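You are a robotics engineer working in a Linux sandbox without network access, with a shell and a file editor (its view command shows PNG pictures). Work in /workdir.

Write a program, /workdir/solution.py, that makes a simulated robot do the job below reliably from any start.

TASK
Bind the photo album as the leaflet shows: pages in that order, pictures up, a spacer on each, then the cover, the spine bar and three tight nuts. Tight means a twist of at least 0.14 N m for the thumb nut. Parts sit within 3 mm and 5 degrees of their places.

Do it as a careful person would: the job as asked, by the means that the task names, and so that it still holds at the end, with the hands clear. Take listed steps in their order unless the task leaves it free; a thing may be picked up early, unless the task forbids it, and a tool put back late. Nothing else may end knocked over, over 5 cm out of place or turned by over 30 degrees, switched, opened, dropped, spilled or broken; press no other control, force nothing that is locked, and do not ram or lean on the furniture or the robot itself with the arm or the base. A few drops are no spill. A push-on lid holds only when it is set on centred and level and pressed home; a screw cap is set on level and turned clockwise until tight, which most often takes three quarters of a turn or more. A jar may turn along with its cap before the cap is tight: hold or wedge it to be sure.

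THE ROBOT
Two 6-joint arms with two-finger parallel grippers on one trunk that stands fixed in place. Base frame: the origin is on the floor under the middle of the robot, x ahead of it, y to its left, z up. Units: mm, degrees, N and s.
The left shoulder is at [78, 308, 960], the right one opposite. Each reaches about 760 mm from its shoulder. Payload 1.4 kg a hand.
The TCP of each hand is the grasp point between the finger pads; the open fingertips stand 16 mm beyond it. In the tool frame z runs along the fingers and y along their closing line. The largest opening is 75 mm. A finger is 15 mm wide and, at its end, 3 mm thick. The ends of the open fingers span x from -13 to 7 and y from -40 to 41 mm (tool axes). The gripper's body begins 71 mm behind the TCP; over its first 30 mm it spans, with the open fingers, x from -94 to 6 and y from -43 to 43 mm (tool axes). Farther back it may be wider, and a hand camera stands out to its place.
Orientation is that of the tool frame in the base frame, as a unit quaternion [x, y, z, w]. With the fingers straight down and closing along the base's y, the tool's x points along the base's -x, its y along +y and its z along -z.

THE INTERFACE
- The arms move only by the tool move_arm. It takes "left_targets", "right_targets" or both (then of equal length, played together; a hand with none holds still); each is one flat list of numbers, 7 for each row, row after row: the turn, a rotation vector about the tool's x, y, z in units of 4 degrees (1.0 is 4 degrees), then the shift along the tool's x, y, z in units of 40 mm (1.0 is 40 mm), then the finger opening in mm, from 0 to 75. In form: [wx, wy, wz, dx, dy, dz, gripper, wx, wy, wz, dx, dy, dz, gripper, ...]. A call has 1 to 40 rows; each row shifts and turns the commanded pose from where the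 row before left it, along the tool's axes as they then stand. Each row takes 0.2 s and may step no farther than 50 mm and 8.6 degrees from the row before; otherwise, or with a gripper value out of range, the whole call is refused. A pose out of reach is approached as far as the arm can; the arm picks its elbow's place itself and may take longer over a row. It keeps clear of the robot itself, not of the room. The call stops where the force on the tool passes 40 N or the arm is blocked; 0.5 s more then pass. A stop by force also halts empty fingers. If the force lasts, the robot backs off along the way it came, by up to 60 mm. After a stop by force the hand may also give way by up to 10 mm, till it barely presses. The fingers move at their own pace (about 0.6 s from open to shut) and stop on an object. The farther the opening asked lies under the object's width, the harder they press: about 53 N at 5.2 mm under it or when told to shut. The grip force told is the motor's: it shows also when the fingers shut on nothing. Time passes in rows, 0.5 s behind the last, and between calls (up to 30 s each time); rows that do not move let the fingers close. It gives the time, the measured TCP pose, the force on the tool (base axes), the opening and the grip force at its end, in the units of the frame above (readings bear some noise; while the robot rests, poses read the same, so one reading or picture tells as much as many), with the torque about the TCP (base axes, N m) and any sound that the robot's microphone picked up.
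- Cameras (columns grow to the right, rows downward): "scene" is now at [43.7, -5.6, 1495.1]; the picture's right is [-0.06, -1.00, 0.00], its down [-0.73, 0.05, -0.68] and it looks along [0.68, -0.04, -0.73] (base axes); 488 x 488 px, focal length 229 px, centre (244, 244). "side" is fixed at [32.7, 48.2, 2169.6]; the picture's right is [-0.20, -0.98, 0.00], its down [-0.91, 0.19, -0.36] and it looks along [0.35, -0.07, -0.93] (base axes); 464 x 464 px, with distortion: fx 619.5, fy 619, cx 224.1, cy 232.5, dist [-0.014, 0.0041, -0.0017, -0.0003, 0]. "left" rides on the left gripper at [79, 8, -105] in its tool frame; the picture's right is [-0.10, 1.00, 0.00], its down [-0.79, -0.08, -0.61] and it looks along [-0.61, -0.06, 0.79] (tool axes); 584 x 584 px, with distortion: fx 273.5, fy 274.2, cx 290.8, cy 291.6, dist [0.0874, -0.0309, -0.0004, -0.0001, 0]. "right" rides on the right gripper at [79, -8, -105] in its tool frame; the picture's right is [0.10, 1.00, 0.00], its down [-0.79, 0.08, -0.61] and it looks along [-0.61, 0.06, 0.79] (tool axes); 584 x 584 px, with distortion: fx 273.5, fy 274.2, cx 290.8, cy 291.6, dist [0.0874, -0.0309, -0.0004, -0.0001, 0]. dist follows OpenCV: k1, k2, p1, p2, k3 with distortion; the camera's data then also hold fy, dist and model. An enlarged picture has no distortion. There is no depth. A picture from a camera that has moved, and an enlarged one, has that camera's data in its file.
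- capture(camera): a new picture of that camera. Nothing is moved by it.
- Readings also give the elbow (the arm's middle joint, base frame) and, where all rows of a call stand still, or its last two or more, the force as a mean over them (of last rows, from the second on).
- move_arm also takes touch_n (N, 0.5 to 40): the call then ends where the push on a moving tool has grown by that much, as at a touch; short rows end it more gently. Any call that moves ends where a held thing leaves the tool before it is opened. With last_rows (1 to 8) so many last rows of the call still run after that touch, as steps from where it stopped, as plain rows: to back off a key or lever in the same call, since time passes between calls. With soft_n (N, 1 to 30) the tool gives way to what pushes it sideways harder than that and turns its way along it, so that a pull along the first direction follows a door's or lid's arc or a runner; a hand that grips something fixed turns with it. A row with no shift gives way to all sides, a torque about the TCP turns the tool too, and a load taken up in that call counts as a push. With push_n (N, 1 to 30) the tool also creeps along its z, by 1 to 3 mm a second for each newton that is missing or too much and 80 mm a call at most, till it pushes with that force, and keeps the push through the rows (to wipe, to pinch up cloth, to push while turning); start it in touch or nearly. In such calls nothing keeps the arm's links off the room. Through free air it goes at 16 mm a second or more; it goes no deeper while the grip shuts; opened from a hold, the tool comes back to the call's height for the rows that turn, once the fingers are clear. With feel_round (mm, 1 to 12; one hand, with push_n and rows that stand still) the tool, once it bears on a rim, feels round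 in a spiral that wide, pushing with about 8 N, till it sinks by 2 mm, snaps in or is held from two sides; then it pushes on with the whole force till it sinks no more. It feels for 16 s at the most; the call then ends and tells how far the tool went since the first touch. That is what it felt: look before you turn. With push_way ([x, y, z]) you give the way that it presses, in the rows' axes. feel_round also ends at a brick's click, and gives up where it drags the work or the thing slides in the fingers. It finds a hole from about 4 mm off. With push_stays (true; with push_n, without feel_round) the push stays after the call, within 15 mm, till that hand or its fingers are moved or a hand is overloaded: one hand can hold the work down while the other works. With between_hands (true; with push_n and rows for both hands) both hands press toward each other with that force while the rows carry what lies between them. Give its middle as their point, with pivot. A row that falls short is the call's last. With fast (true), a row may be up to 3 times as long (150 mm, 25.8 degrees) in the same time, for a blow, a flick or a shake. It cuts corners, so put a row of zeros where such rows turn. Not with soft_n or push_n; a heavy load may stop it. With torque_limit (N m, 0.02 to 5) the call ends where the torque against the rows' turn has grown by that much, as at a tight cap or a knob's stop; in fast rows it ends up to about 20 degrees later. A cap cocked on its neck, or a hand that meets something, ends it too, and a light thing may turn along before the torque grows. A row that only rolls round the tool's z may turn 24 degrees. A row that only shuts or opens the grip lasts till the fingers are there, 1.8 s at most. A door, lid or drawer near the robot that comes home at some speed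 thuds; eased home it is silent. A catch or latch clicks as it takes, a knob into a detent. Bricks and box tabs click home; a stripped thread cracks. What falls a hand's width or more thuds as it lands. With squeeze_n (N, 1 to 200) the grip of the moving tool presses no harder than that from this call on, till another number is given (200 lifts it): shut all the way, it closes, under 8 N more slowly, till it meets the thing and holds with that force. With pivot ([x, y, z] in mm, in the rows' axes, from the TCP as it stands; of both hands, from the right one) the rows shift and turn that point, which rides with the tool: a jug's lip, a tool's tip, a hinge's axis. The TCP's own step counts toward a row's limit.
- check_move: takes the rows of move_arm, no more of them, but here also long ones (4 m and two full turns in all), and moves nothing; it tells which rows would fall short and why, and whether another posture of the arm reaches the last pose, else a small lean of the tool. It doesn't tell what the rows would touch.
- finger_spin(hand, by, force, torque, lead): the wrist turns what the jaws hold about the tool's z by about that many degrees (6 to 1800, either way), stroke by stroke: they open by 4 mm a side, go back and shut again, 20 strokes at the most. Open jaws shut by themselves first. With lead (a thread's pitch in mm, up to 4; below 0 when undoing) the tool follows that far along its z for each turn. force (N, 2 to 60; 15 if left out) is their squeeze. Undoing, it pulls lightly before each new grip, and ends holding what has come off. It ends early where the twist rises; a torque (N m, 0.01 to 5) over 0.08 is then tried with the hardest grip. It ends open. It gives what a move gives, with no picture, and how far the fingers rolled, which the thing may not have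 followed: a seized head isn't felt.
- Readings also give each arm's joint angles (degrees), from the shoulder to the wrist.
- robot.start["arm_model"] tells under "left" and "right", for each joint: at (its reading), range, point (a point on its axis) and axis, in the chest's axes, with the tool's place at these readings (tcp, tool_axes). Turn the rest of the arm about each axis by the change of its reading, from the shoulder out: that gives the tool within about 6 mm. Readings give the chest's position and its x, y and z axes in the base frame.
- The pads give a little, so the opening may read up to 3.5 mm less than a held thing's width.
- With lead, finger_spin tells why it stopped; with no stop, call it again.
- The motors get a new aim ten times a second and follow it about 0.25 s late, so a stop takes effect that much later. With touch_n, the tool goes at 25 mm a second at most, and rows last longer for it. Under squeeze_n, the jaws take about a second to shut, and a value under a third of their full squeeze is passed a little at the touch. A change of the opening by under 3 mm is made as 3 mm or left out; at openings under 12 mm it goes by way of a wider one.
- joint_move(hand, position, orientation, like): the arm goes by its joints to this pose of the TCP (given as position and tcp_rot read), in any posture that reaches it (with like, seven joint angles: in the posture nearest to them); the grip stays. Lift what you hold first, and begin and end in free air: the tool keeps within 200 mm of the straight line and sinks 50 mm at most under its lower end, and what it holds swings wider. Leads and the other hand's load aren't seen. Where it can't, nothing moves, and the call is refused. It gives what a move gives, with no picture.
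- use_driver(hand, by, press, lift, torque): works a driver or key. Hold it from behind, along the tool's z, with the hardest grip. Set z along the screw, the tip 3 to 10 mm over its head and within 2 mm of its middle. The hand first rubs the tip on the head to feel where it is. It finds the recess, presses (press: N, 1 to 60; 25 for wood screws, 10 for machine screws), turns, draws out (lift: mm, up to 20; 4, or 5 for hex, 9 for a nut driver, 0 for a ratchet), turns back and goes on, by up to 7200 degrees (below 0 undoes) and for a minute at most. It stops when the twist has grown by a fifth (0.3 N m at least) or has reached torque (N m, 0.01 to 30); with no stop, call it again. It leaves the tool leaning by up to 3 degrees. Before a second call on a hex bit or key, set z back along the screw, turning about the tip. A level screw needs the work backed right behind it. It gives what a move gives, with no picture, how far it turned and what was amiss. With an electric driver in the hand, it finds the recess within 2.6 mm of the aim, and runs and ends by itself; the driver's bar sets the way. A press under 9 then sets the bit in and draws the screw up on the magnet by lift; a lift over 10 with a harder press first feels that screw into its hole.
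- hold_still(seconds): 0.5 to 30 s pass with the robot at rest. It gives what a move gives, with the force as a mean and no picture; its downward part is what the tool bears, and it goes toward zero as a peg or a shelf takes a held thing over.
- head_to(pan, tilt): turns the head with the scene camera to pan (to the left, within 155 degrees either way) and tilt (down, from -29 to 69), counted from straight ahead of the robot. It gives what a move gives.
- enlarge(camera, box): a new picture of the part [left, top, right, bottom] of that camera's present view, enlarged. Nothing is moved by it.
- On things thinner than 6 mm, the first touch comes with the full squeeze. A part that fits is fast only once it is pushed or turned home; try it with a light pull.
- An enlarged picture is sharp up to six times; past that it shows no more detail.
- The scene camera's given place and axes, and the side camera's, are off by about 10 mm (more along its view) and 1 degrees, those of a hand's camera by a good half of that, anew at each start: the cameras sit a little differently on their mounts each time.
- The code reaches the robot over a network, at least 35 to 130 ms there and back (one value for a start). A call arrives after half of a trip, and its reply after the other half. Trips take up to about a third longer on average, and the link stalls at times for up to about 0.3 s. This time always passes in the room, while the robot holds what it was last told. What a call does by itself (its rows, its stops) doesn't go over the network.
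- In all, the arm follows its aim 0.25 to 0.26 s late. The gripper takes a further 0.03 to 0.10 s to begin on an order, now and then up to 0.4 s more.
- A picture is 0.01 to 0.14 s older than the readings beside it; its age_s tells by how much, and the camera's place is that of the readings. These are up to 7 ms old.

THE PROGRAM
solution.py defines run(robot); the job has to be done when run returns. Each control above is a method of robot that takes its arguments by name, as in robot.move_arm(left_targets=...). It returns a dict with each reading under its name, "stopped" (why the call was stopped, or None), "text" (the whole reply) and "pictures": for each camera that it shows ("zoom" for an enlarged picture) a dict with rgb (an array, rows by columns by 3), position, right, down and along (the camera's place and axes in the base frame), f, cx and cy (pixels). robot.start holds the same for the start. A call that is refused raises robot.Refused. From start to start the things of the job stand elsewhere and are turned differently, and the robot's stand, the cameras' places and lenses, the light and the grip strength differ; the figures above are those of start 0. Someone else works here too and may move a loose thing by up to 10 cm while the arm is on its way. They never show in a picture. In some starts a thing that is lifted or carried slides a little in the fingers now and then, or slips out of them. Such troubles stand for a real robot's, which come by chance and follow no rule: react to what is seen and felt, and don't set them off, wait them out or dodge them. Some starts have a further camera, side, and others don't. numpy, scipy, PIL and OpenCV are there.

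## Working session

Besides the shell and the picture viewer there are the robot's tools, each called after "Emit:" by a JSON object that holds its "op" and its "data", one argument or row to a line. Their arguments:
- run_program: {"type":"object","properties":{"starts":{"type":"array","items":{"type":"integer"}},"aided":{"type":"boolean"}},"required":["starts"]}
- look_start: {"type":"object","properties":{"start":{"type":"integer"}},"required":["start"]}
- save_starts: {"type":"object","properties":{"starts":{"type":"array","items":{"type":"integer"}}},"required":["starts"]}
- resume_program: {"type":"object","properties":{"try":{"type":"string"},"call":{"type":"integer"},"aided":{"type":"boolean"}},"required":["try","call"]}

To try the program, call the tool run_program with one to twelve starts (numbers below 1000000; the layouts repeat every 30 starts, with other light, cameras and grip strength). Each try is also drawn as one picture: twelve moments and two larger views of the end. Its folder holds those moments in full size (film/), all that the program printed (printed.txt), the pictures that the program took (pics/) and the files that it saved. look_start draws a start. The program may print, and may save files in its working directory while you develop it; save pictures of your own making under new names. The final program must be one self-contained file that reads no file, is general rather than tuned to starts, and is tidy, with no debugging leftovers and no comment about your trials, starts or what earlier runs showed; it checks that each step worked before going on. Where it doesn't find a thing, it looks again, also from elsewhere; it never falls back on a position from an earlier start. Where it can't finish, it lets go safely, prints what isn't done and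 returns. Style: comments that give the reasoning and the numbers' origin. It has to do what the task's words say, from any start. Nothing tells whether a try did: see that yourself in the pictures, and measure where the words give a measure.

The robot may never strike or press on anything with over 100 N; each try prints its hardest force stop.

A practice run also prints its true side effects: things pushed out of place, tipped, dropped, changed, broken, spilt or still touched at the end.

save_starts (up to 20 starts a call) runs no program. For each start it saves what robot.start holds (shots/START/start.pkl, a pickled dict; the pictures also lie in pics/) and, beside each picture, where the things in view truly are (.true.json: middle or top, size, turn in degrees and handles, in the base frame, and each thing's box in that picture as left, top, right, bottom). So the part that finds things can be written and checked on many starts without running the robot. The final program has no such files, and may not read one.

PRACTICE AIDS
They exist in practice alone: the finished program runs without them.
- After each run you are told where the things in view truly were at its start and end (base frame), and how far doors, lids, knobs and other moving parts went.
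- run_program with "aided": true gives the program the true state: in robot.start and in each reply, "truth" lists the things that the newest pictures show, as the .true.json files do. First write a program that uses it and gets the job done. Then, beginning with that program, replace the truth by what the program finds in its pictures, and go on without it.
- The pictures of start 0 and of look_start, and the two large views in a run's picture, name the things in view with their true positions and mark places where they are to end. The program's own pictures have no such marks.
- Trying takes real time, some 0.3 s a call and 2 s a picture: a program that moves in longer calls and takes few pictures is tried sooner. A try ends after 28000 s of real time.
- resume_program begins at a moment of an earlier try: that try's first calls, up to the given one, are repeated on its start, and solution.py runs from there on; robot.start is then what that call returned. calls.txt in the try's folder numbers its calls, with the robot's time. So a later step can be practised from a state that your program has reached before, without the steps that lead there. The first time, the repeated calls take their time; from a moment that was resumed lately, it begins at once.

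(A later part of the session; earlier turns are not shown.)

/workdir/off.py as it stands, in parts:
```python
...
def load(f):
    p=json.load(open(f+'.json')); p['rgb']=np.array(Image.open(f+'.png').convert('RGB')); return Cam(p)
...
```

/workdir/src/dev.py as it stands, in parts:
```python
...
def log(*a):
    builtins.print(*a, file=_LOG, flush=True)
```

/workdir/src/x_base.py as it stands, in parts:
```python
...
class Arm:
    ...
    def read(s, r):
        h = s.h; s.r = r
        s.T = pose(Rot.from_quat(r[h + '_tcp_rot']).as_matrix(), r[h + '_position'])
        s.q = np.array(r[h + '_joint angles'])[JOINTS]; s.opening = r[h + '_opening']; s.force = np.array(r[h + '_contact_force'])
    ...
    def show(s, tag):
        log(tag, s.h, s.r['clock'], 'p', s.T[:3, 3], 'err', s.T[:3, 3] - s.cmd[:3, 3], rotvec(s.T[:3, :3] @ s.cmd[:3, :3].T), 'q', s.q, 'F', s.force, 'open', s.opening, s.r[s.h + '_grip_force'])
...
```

```bash
cd /workdir && ls -la && ls runs && cat src/x_base.py && cat src/dev.py && cat src/x1.py && cat off.py mont.py
```

```text
total 56
drwxr-xr-x  8 agent agent 4096 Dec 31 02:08 .
drwxr-xr-x 22 root  root  4096 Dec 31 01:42 ..
-rw-r--r--  1 agent agent 2090 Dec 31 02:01 kin.py
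-rw-r--r--  1 agent agent  505 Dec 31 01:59 mont.py
-rw-r--r--  1 agent agent  439 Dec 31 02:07 off.py
drwxr-xr-x  2 agent agent 4096 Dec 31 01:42 pics
drwxr-xr-x 18 agent agent 4096 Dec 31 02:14 runs
drwxr-xr-x 42 agent agent 4096 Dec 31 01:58 shots
-rw-r--r--  1 agent agent 7169 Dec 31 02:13 solution.py
drwxr-xr-x  2 agent agent 4096 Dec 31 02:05 src
drwxr-xr-x  3 agent agent 4096 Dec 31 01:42 start0
-rw-r--r--  1 agent agent 1561 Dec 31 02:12 t.py
drwxr-xr-x  2 agent agent 4096 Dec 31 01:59 v
003_start5
004_start0
005_start0
006_start6
007_start0
007_start11
008_start0
008_start1
008_start2
008_start3
008_start4
008_start5
008_start6
008_start7
008_start8
008_start9
import numpy as np, cv2
from scipy.spatial.transform import Rotation as Rot
from scipy.optimize import least_squares

def unit(v):
    v = np.asarray(v, float)
    return v / np.linalg.norm(v)
def rot(v):
    return Rot.from_rotvec(np.radians(np.asarray(v, float))).as_matrix()
def rotvec(R):
    return np.degrees(Rot.from_matrix(R).as_rotvec())
def pose(R=None, p=(0, 0, 0)):
    T = np.eye(4)
    if R is not None: T[:3, :3] = R
    T[:3, 3] = p
    return T
def inv(T):
    return pose(T[:3, :3].T, -T[:3, :3].T @ T[:3, 3])
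def apply(T, X):
    return np.asarray(X, float) @ T[:3, :3].T + T[:3, 3]
def axes(z, y):
    z = unit(z); y = unit(np.asarray(y, float) - z * (z @ y))
    return np.c_[np.cross(y, z), y, z]
def blend(A, B, s):
    return pose(A[:3, :3] @ rot(s * rotvec(A[:3, :3].T @ B[:3, :3])), A[:3, 3] + s * (B[:3, 3] - A[:3, 3]))
def gap(A, B):
    return np.linalg.norm(A[:3, 3] - B[:3, 3]), np.linalg.norm(rotvec(A[:3, :3].T @ B[:3, :3]))
JOINTS = [0, 1, 3, 4, 5, 6]
class Kin:
    def __init__(s, m, chest):
        s.at = np.array(m['at'])[JOINTS]; s.rng = np.array(m['range'])[JOINTS]
        s.pt = np.array(m['point'])[JOINTS] + chest
        s.ax = np.array([unit(a) for a in np.array(m['axis'])[JOINTS]])
        s.T0 = pose(Rot.from_matrix(np.array(m['tool_axes']).T).as_matrix(), np.array(m['tcp']) + chest)
    def chain(s, q):
        Rs = Rot.from_rotvec(s.ax * np.radians(np.asarray(q) - s.at)[:, None]).as_matrix()
        T = np.eye(4); P = []; A = []
        for i in range(6):
            P.append(apply(T, s.pt[i])); A.append(T[:3, :3] @ s.ax[i])
            T = T @ pose(Rs[i], s.pt[i] - Rs[i] @ s.pt[i])
        return T @ s.T0, np.array(P), np.array(A)
    def fk(s, q): return s.chain(q)[0]
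    def ik(s, T, q, margin=0):
        lo = s.rng[:, 0] + margin; hi = s.rng[:, 1] - margin; lo[2] = 16 + 2 * margin
        q = np.clip(np.array(q, float), lo, hi)
        for _ in range(60):
            F, P, A = s.chain(q)
            e = np.r_[T[:3, 3] - F[:3, 3], 200 * np.radians(rotvec(T[:3, :3] @ F[:3, :3].T))]
            if np.linalg.norm(e) < .02: break
            J = np.c_[np.cross(A, F[:3, 3] - P), 200 * A].T
            d = np.degrees(np.linalg.solve(J.T @ J + 25 * np.eye(6), J.T @ e))
            q = np.clip(q + d * min(1, 20 / (np.abs(d).max() + 1e-9)), lo, hi)
        return q, np.linalg.norm(e)
MOUNT = {'left': pose(np.array([[-0.10, 1.00, 0.00], [-0.79, -0.08, -0.61], [-0.61, -0.06, 0.79]]).T, (79, 8, -105)),
         'right': pose(np.array([[0.10, 1.00, 0.00], [-0.79, 0.08, -0.61], [-0.61, 0.06, 0.79]]).T, (79, -8, -105))}
class Cam:
    def __init__(s, p):
        s.rgb = p.get('rgb'); s.f = p['f']; s.fy = p.get('fy', p['f']); s.c = np.array([p['cx'], p['cy']])
        s.dist = np.asarray(p.get('dist', np.zeros(5)), float)
        s.T = pose(Rot.from_matrix(np.c_[p['right'], p['down'], p['along']]).as_matrix(), p['position'])
    def px(s, X, T=None):
        x = apply(inv(s.T if T is None else T), X); u = x[..., :2] / x[..., 2:]
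        r2 = (u ** 2).sum(-1, keepdims=True); k1, k2, p1, p2, k3 = s.dist
        a, b = u[..., :1], u[..., 1:]
        u = u * (1 + k1 * r2 + k2 * r2 ** 2) + np.concatenate([2 * p1 * a * b + p2 * (r2 + 2 * a * a), p1 * (r2 + 2 * b * b) + 2 * p2 * a * b], -1)
        return u * (s.f, s.fy) + s.c
class Arm:
    def __init__(s, robot, h):
        s.robot = robot; s.h = h
        s.kin = Kin(robot.start['arm_model'][h], np.array([0, 0, 960.]))
        s.read(robot.start); s.cmd = s.T.copy(); s.grip = 75
    def read(s, r):
        h = s.h; s.r = r
        s.T = pose(Rot.from_quat(r[h + '_tcp_rot']).as_matrix(), r[h + '_position'])
        s.q = np.array(r[h + '_joint angles'])[JOINTS]; s.opening = r[h + '_opening']; s.force = np.array(r[h + '_contact_force'])
    def play(s, poses, grip=None, **kw):
        if grip is not None: s.grip = grip
        for k in range(0, len(poses), 40):
            rows = []
            for T in poses[k:k + 40]:
                D = inv(s.cmd) @ T; s.cmd = T
                rows += [*(rotvec(D[:3, :3]) / 4), *(D[:3, 3] / 40), s.grip]
            s.read(s.robot.move_arm(**{s.h + '_targets': [float(x) for x in rows]}, **kw))
            if s.r['stopped']:
                log('STOPPED', s.r['stopped']); s.cmd = s.T.copy(); break
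        return s.r
    def line(s, T, step=30, turn=7, **kw):
        d, a = gap(s.cmd, T); n = int(max(d / step, a / turn)) + 1
        return s.play([blend(s.cmd, T, (i + 1) / n) for i in range(n)], **kw)
    def swing(s, T, q0=None, step=30, turn=7, **kw):
        qa, _ = s.kin.ik(s.cmd, s.q); qb, e = s.kin.ik(T, qa if q0 is None else q0)
        assert e < 1, ('unreachable', T, qb, e)
        n = 1
        while True:
            P = [s.cmd] + [s.kin.fk(qa + (qb - qa) * (i + 1) / n) for i in range(n)]
            g = np.max([gap(a, b) for a, b in zip(P, P[1:])], 0) / (step, turn)
            if g.max() <= 1: break
            n = int(n * g.max()) + 1
        return s.play(P[1:], **kw)
    def show(s, tag):
        log(tag, s.h, s.r['clock'], 'p', s.T[:3, 3], 'err', s.T[:3, 3] - s.cmd[:3, 3], rotvec(s.T[:3, :3] @ s.cmd[:3, :3].T), 'q', s.q, 'F', s.force, 'open', s.opening, s.r[s.h + '_grip_force'])
def snap(robot, cam):
    return Cam(robot.capture(camera=cam)['pictures'][cam])
def zoom(robot, name, cam, X, half):
    n = cam.rgb.shape[0]
    u = np.clip(cam.px(X), half, n - half)
    return Cam(robot.enlarge(camera=name, box=[float(x) for x in (*(u - half), *(u + half))])['pictures']['zoom'])
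def station(robot):
    c = [t for t in robot.start['truth'] if 'cover' in t['name']][0]['centre']
    return np.array([c[0] + 70, c[1] + 290, 835.])
import builtins, pickle
np.set_printoptions(precision=2, suppress=True, linewidth=200)
_LOG = open("log.txt", "w")
def log(*a):
    builtins.print(*a, file=_LOG, flush=True)
def run(robot):
    L, R = Arm(robot, 'left'), Arm(robot, 'right')
    S = station(robot) + (4, 0, -5); log(S)
    rec = {'S': S, 'truth': robot.start['truth'], 'model': robot.start['arm_model']}
    def keep(k, c, A=None):
        rec[k] = dict(rgb=c.rgb, f=c.f, fy=c.fy, c=c.c, dist=c.dist, T=c.T, hand=None if A is None else A.T, q=None if A is None else A.q, opening=None if A is None else A.opening); return c
    D = axes([0, 0, -1], [0, 1, 0])
    for A, s in ((L, 1), (R, -1)):
        A.line(pose(D, (230, s * 490, 1010)))
    robot.head_to(pan=0, tilt=55)
    c = keep('scene', snap(robot, 'scene'))
    for i, y in enumerate((-340, 40, 420)):
        keep(f'tile{i}', zoom(robot, 'scene', c, (430, y, 750), c.f * .3))
    keep('jig', zoom(robot, 'scene', c, S + (-60, 0, -45), c.f * .15))
    keep('rack', zoom(robot, 'scene', c, S + (-74, -290, 0), c.f * .19))
    keep('leaf', zoom(robot, 'scene', c, S + (200, 0, 20), c.f * .27))
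    L.swing(pose(rot([0, -35, 0]) @ D, S + (-100, 207, 10)))
    c = keep('lstrip', snap(robot, 'left'), L)
    keep('lfing', zoom(robot, 'left', c, apply(L.T, (0, 0, 0)), 130), L)
    R.swing(pose(rot([0, -10, 0]) @ D, S + (-124, -255, 135)))
    c = keep('rpage', snap(robot, 'right'), R)
    keep('rfing', zoom(robot, 'right', c, apply(R.T, (0, 0, 0)), 130), R)
    pickle.dump(rec, open('rec.pkl', 'wb'))
import json, sys, numpy as np, cv2
from PIL import Image, ImageDraw
exec(open('/workdir/src/x_base.py').read())
np.set_printoptions(precision=2, suppress=True, linewidth=200)
def load(f):
    p=json.load(open(f+'.json')); p['rgb']=np.array(Image.open(f+'.png').convert('RGB')); return Cam(p)
def crop(f,box,out,s=4,grid=10):
    im=Image.open(f).convert('RGB').crop(box); im=im.resize((im.width*s,im.height*s),Image.BICUBIC); im.save(out)
import sys
from PIL import Image, ImageDraw
# usage: mont.py out cols size files...
out,cols,size=sys.argv[1],int(sys.argv[2]),int(sys.argv[3]); F=sys.argv[4:]
rows=(len(F)+cols-1)//cols
W=Image.new('RGB',(cols*size,rows*size))
for k,f in enumerate(F):
    im=Image.open(f).convert('RGB'); s=size/max(im.size)
    im=im.resize((int(im.width*s),int(im.height*s)),Image.LANCZOS)
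    ImageDraw.Draw(im).text((3,3),f.split('/')[-1],fill=(255,255,0))
    W.paste(im,((k%cols)*size,(k//cols)*size))
W.save(out)
```

View /workdir/start0/pics/000_scene.png

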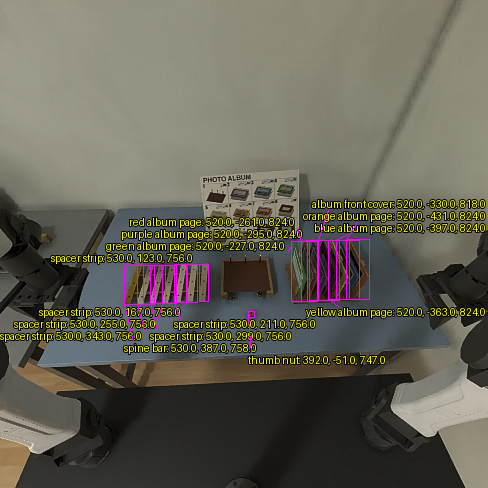

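```bash
cd /workdir && cat > t.py <<'E'
import pickle, numpy as np
from PIL import Image
for s in (0,1,3,5):
    r=pickle.load(open(f'runs/008_start{s}/rec.pkl','rb'))
    for k,v in r.items():
        if isinstance(v,dict) and 'rgb' in v: Image.fromarray(v['rgb']).save(f'v/r{s}_{k}.png')
E
python t.py; python mont.py v/m.png 4 488 v/r1_{scene,tile0,tile1,tile2,jig,rack,leaf}.png; python mont.py v/m2.png 2 584 v/r1_{lstrip,lfing,rpage,rfing}.png
```

```text
(no output)
```

View /workdir/v/m.png

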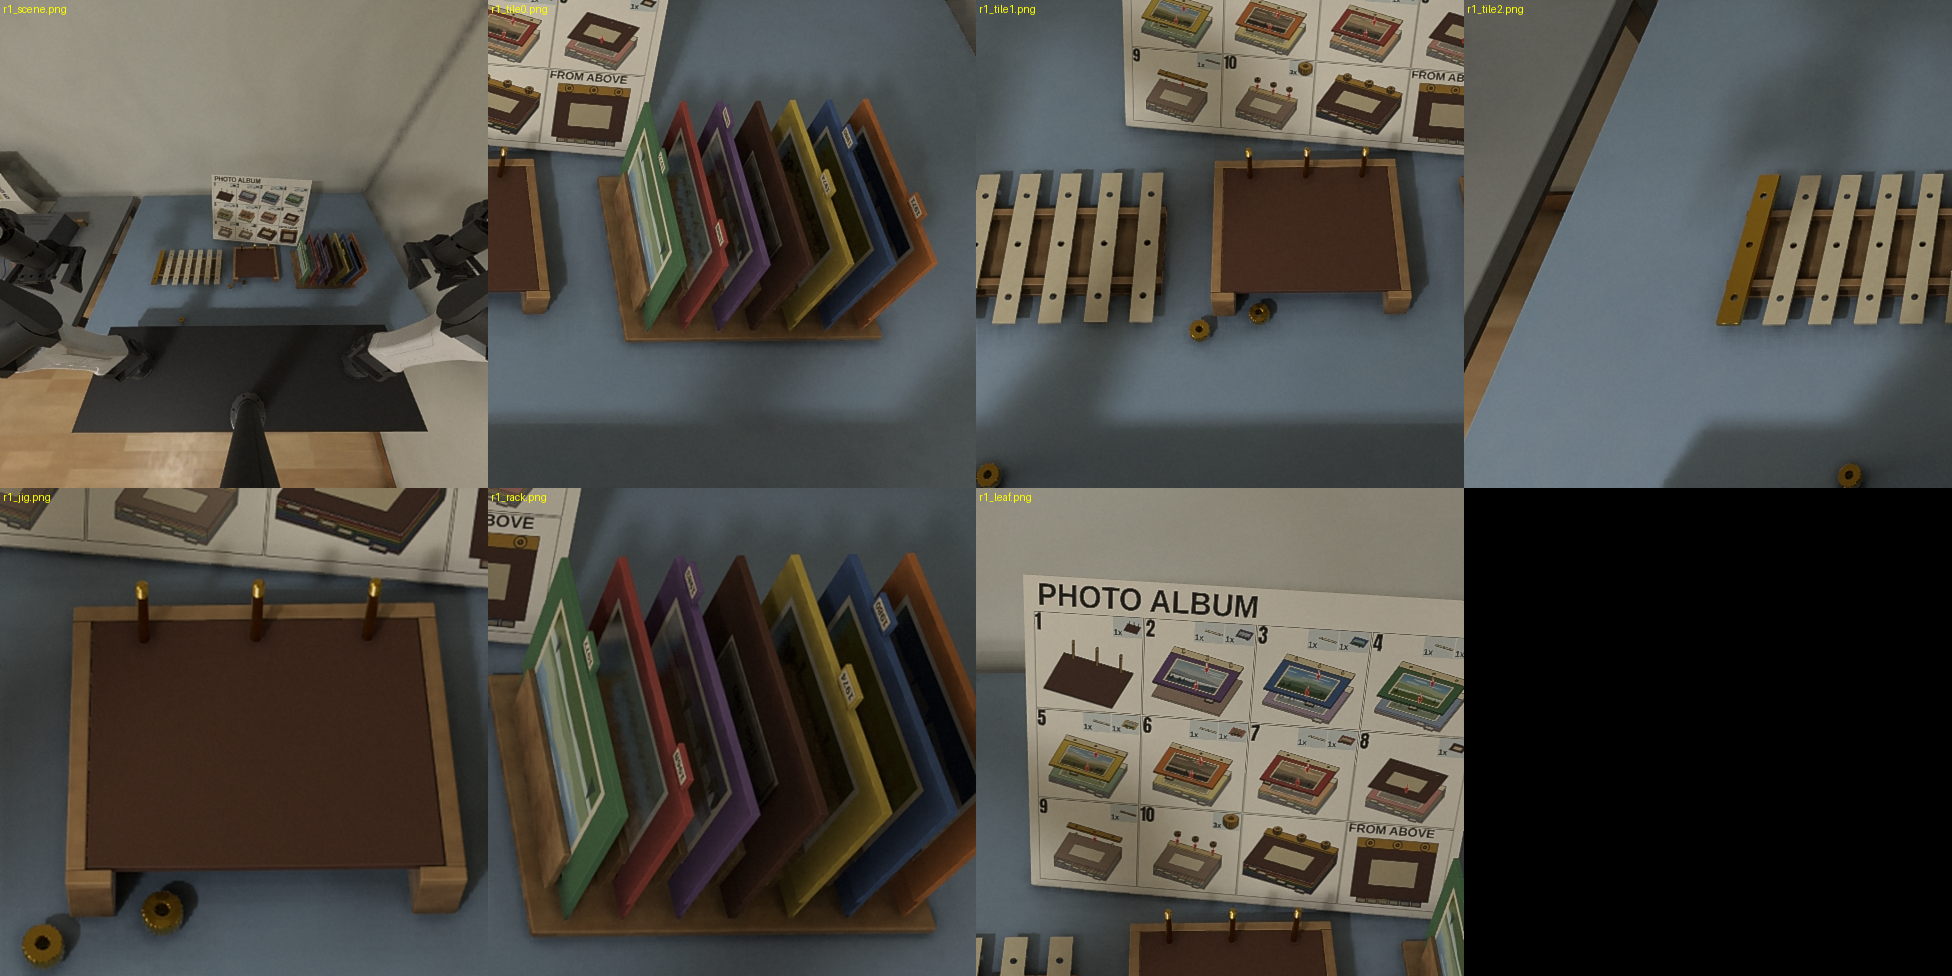

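View /workdir/v/m2.png

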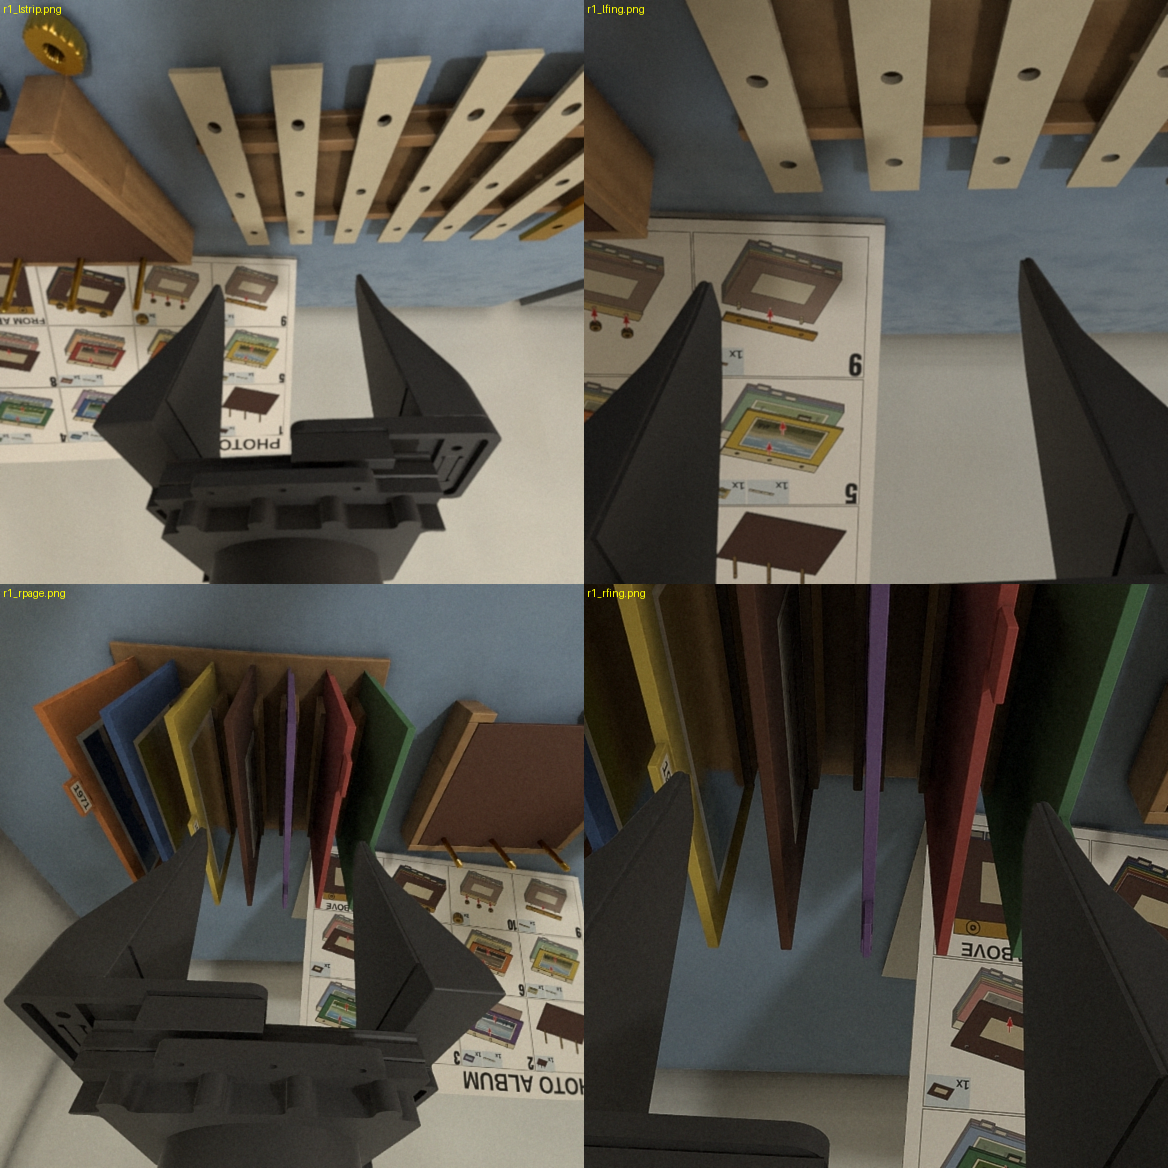

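```bash
cd /workdir && python - <<'E'
import pickle, json
r=pickle.load(open('runs/008_start1/rec.pkl','rb'))
print(r['S'])
for t in r['truth']: print(t)
print(r['model']['right'])
E
ls runs/003_start5 runs/003_start5/pics runs/006_start6/pics; cat runs/006_start6/calls.txt | head -20
```

```text
[494. -40. 830.]
{'name': 'purple album page', 'centre': [420.0, -295.0, 824.0], 'size': [153.0, 170.0, 5.0], 'yaw': 90.0, 'tilt': 91, 'foot_top_z': [748.0, 901.0]}
{'name': 'spacer strip', 'centre': [430.0, 123.0, 756.0], 'size': [22.0, 170.0, 3.0], 'yaw': -90.0, 'tilt': 0, 'foot_top_z': [755.0, 758.0]}
{'name': 'blue album page', 'centre': [420.0, -397.0, 824.0], 'size': [153.0, 170.0, 5.0], 'yaw': 90.0, 'tilt': 91, 'foot_top_z': [748.0, 901.0]}
{'name': 'spacer strip', 'centre': [430.0, 167.0, 756.0], 'size': [22.0, 170.0, 3.0], 'yaw': -90.0, 'tilt': 0, 'foot_top_z': [755.0, 758.0]}
{'name': 'green album page', 'centre': [420.0, -227.0, 824.0], 'size': [153.0, 170.0, 5.0], 'yaw': 90.0, 'tilt': 91, 'foot_top_z': [748.0, 901.0]}
{'name': 'spacer strip', 'centre': [430.0, 211.0, 756.0], 'size': [22.0, 170.0, 3.0], 'yaw': -90.0, 'tilt': 0, 'foot_top_z': [755.0, 758.0]}
{'name': 'yellow album page', 'centre': [420.0, -363.0, 824.0], 'size': [153.0, 170.0, 5.0], 'yaw': 90.0, 'tilt': 91, 'foot_top_z': [748.0, 901.0]}
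{'name': 'spacer strip', 'centre': [430.0, 255.0, 756.0], 'size': [22.0, 170.0, 3.0], 'yaw': -90.0, 'tilt': 0, 'foot_top_z': [755.0, 758.0]}
{'name': 'orange album page', 'centre': [420.0, -431.0, 824.0], 'size': [153.0, 170.0, 5.0], 'yaw': 90.0, 'tilt': 91, 'foot_top_z': [748.0, 901.0]}
{'name': 'spacer strip', 'centre': [430.0, 299.0, 756.0], 'size': [22.0, 170.0, 3.0], 'yaw': -90.0, 'tilt': 0, 'foot_top_z': [755.0, 758.0]}
{'name': 'red album page', 'centre': [420.0, -261.0, 824.0], 'size': [153.0, 170.0, 5.0], 'yaw': 90.0, 'tilt': 91, 'foot_top_z': [748.0, 901.0]}
{'name': 'spacer strip', 'centre': [430.0, 343.0, 756.0], 'size': [22.0, 170.0, 3.0], 'yaw': -90.0, 'tilt': 0, 'foot_top_z': [755.0, 758.0]}
{'name': 'album front cover', 'centre': [420.0, -330.0, 818.0], 'size': [140.0, 170.0, 5.0], 'yaw': 90.0, 'tilt': 90, 'foot_top_z': [748.0, 888.0]}
{'name': 'spine bar', 'centre': [430.0, 387.0, 758.0], 'size': [22.0, 170.0, 6.0], 'yaw': -90.0, 'tilt': 0, 'foot_top_z': [755.0, 761.0]}
{'name': 'thumb nut', 'centre': [338.0, 67.0, 747.0], 'size': [20.0, 20.0, 14.0], 'yaw': -88.0, 'tilt': 0, 'foot_top_z': [740.0, 754.0]}
{'name': 'thumb nut', 'centre': [355.0, 10.0, 747.0], 'size': [20.0, 20.0, 14.0], 'yaw': -175.0, 'tilt': 0, 'foot_top_z': [740.0, 754.0]}
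{'at': [-42.96, 4.22, 0.0, 98.32, 76.98, 90.44, -42.91], 'range': [[-148.0, 173.0], [-88.0, 118.0], [0.0, 0.0], [2.0, 175.0], [-88.0, 88.0], [2.0, 178.0], [-118.0, 118.0]], 'point': [[60.0, -300.0, -40.9], [74.7, -313.6, 0.0], [74.7, -313.6, 0.0], [88.9, -326.8, 263.3], [273.4, -498.7, 268.7], [302.8, -526.1, 195.0], [273.9, -499.6, 159.4]], 'axis': [[0.0, 0.0, 1.0], [0.6815, 0.7318, 0.0], [0.0, 0.0, 0.0], [0.6815, 0.7318, 0.0], [0.6815, 0.7318, 0.0], [-0.7318, 0.6815, -0.0085], [0.001, -0.0114, -0.9999]], 'slides': [False, False, False, False, False, False, False], 'tcp': [230.0, -501.0, 28.3], 'tool_axes': [[-1.0, 0.001, -0.001], [0.001, 0.9999, -0.0114], [0.001, -0.0114, -0.9999]]}
runs/003_start5:
calls.txt
film
film.png
pics
printed.txt
solution.py

runs/003_start5/pics:
000_left.json
000_left.png
000_right.json
000_right.png
000_scene.json
000_scene.png
000_side.json
000_side.png
002_scene.json
002_scene.png
003_zoom.json
003_zoom.png
004_zoom.json
004_zoom.png
005_zoom.json
005_zoom.png
006_zoom.json
006_zoom.png
007_zoom.json
007_zoom.png
008_zoom.json
008_zoom.png
009_zoom.json
009_zoom.png
010_zoom.json
010_zoom.png
011_zoom.json
011_zoom.png

runs/006_start6/pics:
000_left.json
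000_left.png
000_right.json
000_right.png
000_scene.json
000_scene.png
000_side.json
000_side.png
002_right.json
002_right.png
003_zoom.json
003_zoom.png
005_zoom.json
005_zoom.png
007_right.json
007_right.png
008_zoom.json
008_zoom.png
009_zoom.json
009_zoom.png
013_right.json
013_right.png
014_zoom.json
014_zoom.png
015_zoom.json
015_zoom.png
016_scene.json
016_scene.png
017_side.json
017_side.png
019_right.json
019_right.png
020_zoom.json
020_zoom.png
021_zoom.json
021_zoom.png
022_scene.json
022_scene.png
023_zoom.json
023_zoom.png
024_side.json
024_side.png
025_zoom.json
025_zoom.png
027_left.json
027_left.png
028_zoom.json
028_zoom.png
029_zoom.json
029_zoom.png
1 4.8 s move_arm
2 5.0 s capture
3 5.2 s enlarge
4 5.3 s enlarge
5 6.8 s move_arm
6 6.9 s capture
7 7.1 s enlarge
8 7.2 s enlarge
9 8.7 s move_arm
10 13.3 s move_arm
11 13.5 s capture
12 13.6 s enlarge
13 13.7 s enlarge
14 13.9 s capture
15 14.0 s capture
16 15.2 s move_arm
17 15.4 s capture
18 15.5 s enlarge
19 15.6 s enlarge
20 15.8 s capture
```

```bash
cd /workdir && cat > src/b_geom.py <<'E'
# ---------------------------------------------------------------- geometry
# Poses are 4 x 4 matrices; lengths are in mm and angles in degrees throughout.

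def unit(v):
    v = np.asarray(v, float)
    return v / np.linalg.norm(v, axis=-1, keepdims=True)


def rot(v):
    return Rotation.from_rotvec(np.radians(np.asarray(v, float))).as_matrix()


def rotvec(R):
    return np.degrees(Rotation.from_matrix(R).as_rotvec())


def pose(R=None, p=(0, 0, 0)):
    T = np.eye(4)
    if R is not None:
        T[:3, :3] = R
    T[:3, 3] = p
    return T


def shift(x=0, y=0, z=0):
    return pose(p=(x, y, z))


def turn(x=0, y=0, z=0):
    return pose(rot((x, y, z)))


def inv(T):
    return pose(T[:3, :3].T, -T[:3, :3].T @ T[:3, 3])


def apply(T, X):
    return np.asarray(X, float) @ T[:3, :3].T + T[:3, 3]


def axes(z, y):
    """The pose at the origin whose z axis is z and whose y axis is nearest to y."""
    z = unit(z)
    y = unit(y - z * (z @ np.asarray(y, float)))
    return pose(np.c_[np.cross(y, z), y, z])


def motion(x, centre):
    """The rigid motion that turns by x[:3] about a centre and then shifts by x[3:]."""
    R = rot(x[:3])
    return pose(R, centre - R @ centre + x[3:])


def offset(A, B):
    """Turn and shift, in the outer frame's axes, that lead from pose A to pose B."""
    return np.r_[rotvec(B[:3, :3] @ A[:3, :3].T), B[:3, 3] - A[:3, 3]]


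def gap(A, B):
    x = offset(A, B)
    return np.linalg.norm(x[3:]), np.linalg.norm(x[:3])


def blend(A, B, s):
    return motion(s * offset(A, B), A[:3, 3]) @ A


def heading(T):
    return np.degrees(np.arctan2(T[1, 0], T[0, 0]))


E
cat > src/c_vision.py <<'E'
# ---------------------------------------------------------------- pictures

class View:
    """One picture with its lens and the pose T that its camera is believed to have."""

    def __init__(self, picture, T):
        self.rgb = picture['rgb']
        self.f = np.array([picture['f'], picture.get('fy', picture['f'])], float)
        # The given centre counts from the picture's corner, arrays count from the first pixel's middle.
        self.c = np.array([picture['cx'], picture['cy']], float) - 0.5
        self.dist = np.asarray(picture.get('dist', np.zeros(5)), float)
        self.size = self.rgb.shape[0]
        self.T = T
        # On a logarithmic scale an edge is as strong in the shade as in the light.
        self.log = np.log(cv2.GaussianBlur(self.rgb.astype(np.float32), (0, 0), 0.7) + 12)

    @property
    def eye(self):
        return self.T[:3, 3]

    def bend(self, u):
        a, b = u[..., 0], u[..., 1]
        k1, k2, p1, p2, _ = self.dist
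        r2 = np.minimum(a * a + b * b, 2.5)
        k = 1 + k1 * r2 + k2 * r2 * r2
        return np.stack([a * k + 2 * p1 * a * b + p2 * (r2 + 2 * a * a),
                         b * k + p1 * (r2 + 2 * b * b) + 2 * p2 * a * b], -1)

    def px(self, X):
        x = apply(inv(self.T), X)
        return self.bend(x[..., :2] / np.maximum(x[..., 2:], 1e-3)) * self.f + self.c

    def ray(self, pixel):
        v = u = (np.asarray(pixel, float) - self.c) / self.f
        for _ in range(8):
            u = u + v - self.bend(u)
        return unit(np.concatenate([u, np.ones_like(u[..., :1])], -1) @ self.T[:3, :3].T)

    def on_level(self, pixel, z):
        d = self.ray(pixel)
        return self.eye + d * (z - self.eye[2]) / d[..., 2:]

    def shows(self, pixel, margin=0):
        return ((pixel >= margin) & (pixel <= self.size - 1 - margin)).all(-1)

    def colours(self, X):
        return sample(self.rgb, self.px(X)).astype(np.float32)


def sample(image, pixel):
    """Bilinear values of an image at an array of pixel positions."""
    flat = np.clip(pixel, -9, 9999).astype(np.float32).reshape(-1, 2)
    rows = np.resize(flat, (-(-len(flat) // 1024), 1024, 2))
    values = cv2.remap(image, rows, None, cv2.INTER_LINEAR, borderMode=cv2.BORDER_REPLICATE)
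    return values.reshape(-1, *image.shape[2:])[:len(flat)].reshape(*pixel.shape[:-1], *image.shape[2:])


class Shape:
    """A thing as the edges that a camera can see of it, and as boxes that hide what is behind."""

    def __init__(self):
        self.boxes, self.rods, self.rows = [], [], np.zeros((0, 12))

    def line(self, a, b, n1, n2=None, step=3.0):
        """An edge between faces with the normals n1 and n2, or a line drawn on the face n1."""
        a, b = np.asarray(a, float), np.asarray(b, float)
        n = max(int(np.linalg.norm(b - a) / step), 1)
        points = a + np.outer((np.arange(n) + 0.5) / n, b - a)
        rest = np.r_[unit(b - a), n1, n1 if n2 is None else n2]
        self.rows = np.vstack([self.rows, np.c_[points, np.tile(rest, (n, 1))]])
        return self

    def ring(self, x, y, z, radius, n=16):
        a = np.arange(n) * 2 * np.pi / n
        c, s, o = np.cos(a), np.sin(a), np.zeros(n)
        self.rows = np.vstack([self.rows, np.c_[x + radius * c, y + radius * s, o + z, -s, c, o, o, o, o + 1, o, o, o + 1]])
        return self

    def box(self, *spans, edges=True):
        spans = np.array(spans, float)
        self.boxes.append(spans)
        for k, i, j in itertools.product(range(3 * edges), (0, 1), (0, 1)):
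            a, b = (k + 1) % 3, (k + 2) % 3
            ends = np.zeros((2, 3))
            ends[:, k], ends[:, a], ends[:, b] = spans[k], spans[a, i], spans[b, j]
            self.line(*ends, np.eye(3)[a] * (2 * i - 1), np.eye(3)[b] * (2 * j - 1))
        return self

    def rod(self, x, y, low, high, radius):
        self.rods.append((x, y, low, high, radius))
        return self

    def edges(self, T, eye):
        """Points and directions of the edges that face an eye, with the thing at pose T."""
        eye = apply(inv(T), eye)
        P, D, N1, N2 = np.split(self.rows, 4, axis=1)
        sight = unit(eye - P)
        facing = np.maximum((sight * N1).sum(1), (sight * N2).sum(1)) > 0.03
        P, D = [P[facing]], [D[facing]]
        for x, y, low, high, radius in self.rods:
            side = radius * unit([eye[1] - y, x - eye[0], 0])
            axis = np.array([[x, y, z] for z in np.arange(low + 0.75, high, 1.5)])
            P += [axis + side, axis - side]
            D += [np.tile([0, 0, 1.0], (2 * len(axis), 1))]
        return apply(T, np.vstack(P)), np.vstack(D) @ T[:3, :3].T


def hidden(points, eye, things):
    """Which points lie behind a box of one of the things, each given as (shape, pose)."""
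    behind = np.zeros(len(points), bool)
    for shape, T in things:
        P = apply(inv(T), points)
        D = apply(inv(T), eye) - P + 1e-9
        for spans in shape.boxes:
            # The boxes are shrunk a little, so that they don't hide their own edges.
            t0, t1 = (spans[:, 0] + 0.3 - P) / D, (spans[:, 1] - 0.3 - P) / D
            near, far = np.minimum(t0, t1).max(1), np.maximum(t0, t1).min(1)
            behind |= (near < far) & (far > 0) & (near < 1)
    return behind


def outline(view, things, screens=()):
    """The edge points and directions of the things that a view should show."""
    P, D = map(np.vstack, zip(*(shape.edges(T, view.eye) for shape, T in things)))
    keep = view.shows(view.px(P), 4) & ((P - view.eye) @ view.T[:3, 2] > 20)
    P, D = P[keep], D[keep]
    keep = ~hidden(P, view.eye, [*things, *screens])
    return P[keep], D[keep]


class Probe:
    """A picture's edge strength along the normals of predicted edges, `reach` pixels either way."""

    def __init__(self, view, P, D, centre, reach):
        u = view.px(P)
        along = view.px(P + 0.1 * D) - u
        along = unit(along + 1e-9)
        normal = along[:, ::-1] * (1, -1)
        moved = [view.px(apply(motion(0.05 * e, centre), P)) for e in np.eye(6)]
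        self.J = np.stack([((m - u) * normal).sum(1) / 0.05 for m in moved], 1)
        self.step = 0.5 if reach <= 6 else 1.0
        self.at = np.arange(-reach - 1, reach + 1.01, self.step)
        grid = u[:, None] + self.at[:, None] * normal[:, None]
        profile = sum(sample(view.log, grid + k * along[:, None]) for k in (-1.5, 0, 1.5)) / 3
        self.slope = np.linalg.norm(np.gradient(profile, self.step, axis=1), axis=2) * view.shows(grid, 1)
        self.reach = reach

    def peaks(self, count=4):
        """Offsets and weights of the strongest edges on each normal."""
        a, b, c = self.slope[:, :-2], self.slope[:, 1:-1], self.slope[:, 2:]
        strength = np.where((b > a) & (b >= c) & (a > 0) & (c > 0), b, 0)
        where = self.at[1:-1] + self.step * 0.5 * (a - c) / np.minimum(a - 2 * b + c, -1e-9)
        best = np.argsort(-strength, axis=1)[:, :count]
        strength = np.take_along_axis(strength, best, 1)
        return np.take_along_axis(where, best, 1) * (strength > 0), edge_weight(strength)


def edge_weight(slope):
    """Grain gives slopes of about 0.02 a pixel, a clear edge 0.1 and more."""
    s = np.maximum(slope - 0.025, 0)
    return s / (s + 0.05)


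E
cat > off.py <<'E'
import json, sys, pickle, itertools, time, numpy as np, cv2
from scipy.spatial.transform import Rotation
from scipy.optimize import least_squares
from scipy import ndimage
from PIL import Image, ImageDraw
import os
for _f in sorted(os.listdir('/workdir/src')):
    if _f[1]=='_' and _f[0] in 'bcdefghij': exec(compile(open('/workdir/src/'+_f).read(),_f,'exec'))
np.set_printoptions(precision=2, suppress=True, linewidth=200)
def campose(p): return pose(Rotation.from_matrix(np.c_[p['right'], p['down'], p['along']]).as_matrix(), p['position'])
def load(f,W=np.eye(4)):
    p=json.load(open(f+'.json')); p['rgb']=np.array(Image.open(f+'.png').convert('RGB')); return View(p,W@campose(p))
def recview(d,W=np.eye(4)):
    return View(dict(rgb=d['rgb'],f=d['f'],fy=d['fy'],cx=d['c'][0],cy=d['c'][1],dist=d['dist']),W@d['T'])
def draw(view,things,screens=(),s=2,box=None,col=(0,255,0),gain=1.):
    im=cv2.resize(np.clip(view.rgb*gain,0,255).astype(np.uint8),None,fx=s,fy=s,interpolation=cv2.INTER_CUBIC)
    if things:
        P,D=outline(view,things,screens)
        for u in (view.px(P)+.5)*s-.5: cv2.circle(im,(int(round(u[0]*16)),int(round(u[1]*16))),12,col,-1,cv2.LINE_AA,4)
    if box: im=im[box[1]*s:box[3]*s,box[0]*s:box[2]*s]
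    return im
def save(name,ims,cols=None,size=None):
    if not isinstance(ims,list): ims=[ims]
    if size: ims=[cv2.resize(i,None,fx=size/max(i.shape[:2]),fy=size/max(i.shape[:2]),interpolation=cv2.INTER_AREA) for i in ims]
    cols=cols or len(ims); h=max(i.shape[0] for i in ims); w=max(i.shape[1] for i in ims)
    W=np.zeros((h*-(-len(ims)//cols),w*cols,3),np.uint8)
    for k,i in enumerate(ims):
        if i.ndim==2: i=np.dstack([i]*3)
        W[k//cols*h:k//cols*h+i.shape[0],k%cols*w:k%cols*w+i.shape[1]]=i
    Image.fromarray(W).save('/workdir/v/'+name+'.png')
E
python mont.py v/m.png 4 480 runs/006_start6/pics/0{07_right,08_zoom,09_zoom,13_right,14_zoom,15_zoom,19_right,20_zoom,21_zoom,27_left,28_zoom,29_zoom}.png; cat runs/006_start6/pics/008_zoom.json runs/006_start6/pics/007_right.json
```

```text
{"position": [344.6, -10.9, 955.1], "right": [-0.0943, 0.9952, -0.0284], "down": [0.5824, 0.0783, 0.8091], "along": [0.8074, 0.0597, -0.5869], "f": 807.5, "cx": 272.1, "cy": 229.8, "age_s": 0.108}{"position": [344.6, -10.9, 955.2], "right": [-0.0942, 0.9952, -0.0284], "down": [0.5822, 0.0781, 0.8092], "along": [0.8076, 0.0597, -0.5868], "f": 273.5, "cx": 290.8, "cy": 291.6, "fy": 274.2, "dist": [0.0874, -0.0309, -0.0004, -0.0001, 0], "model": "radial", "age_s": 0.102}
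```

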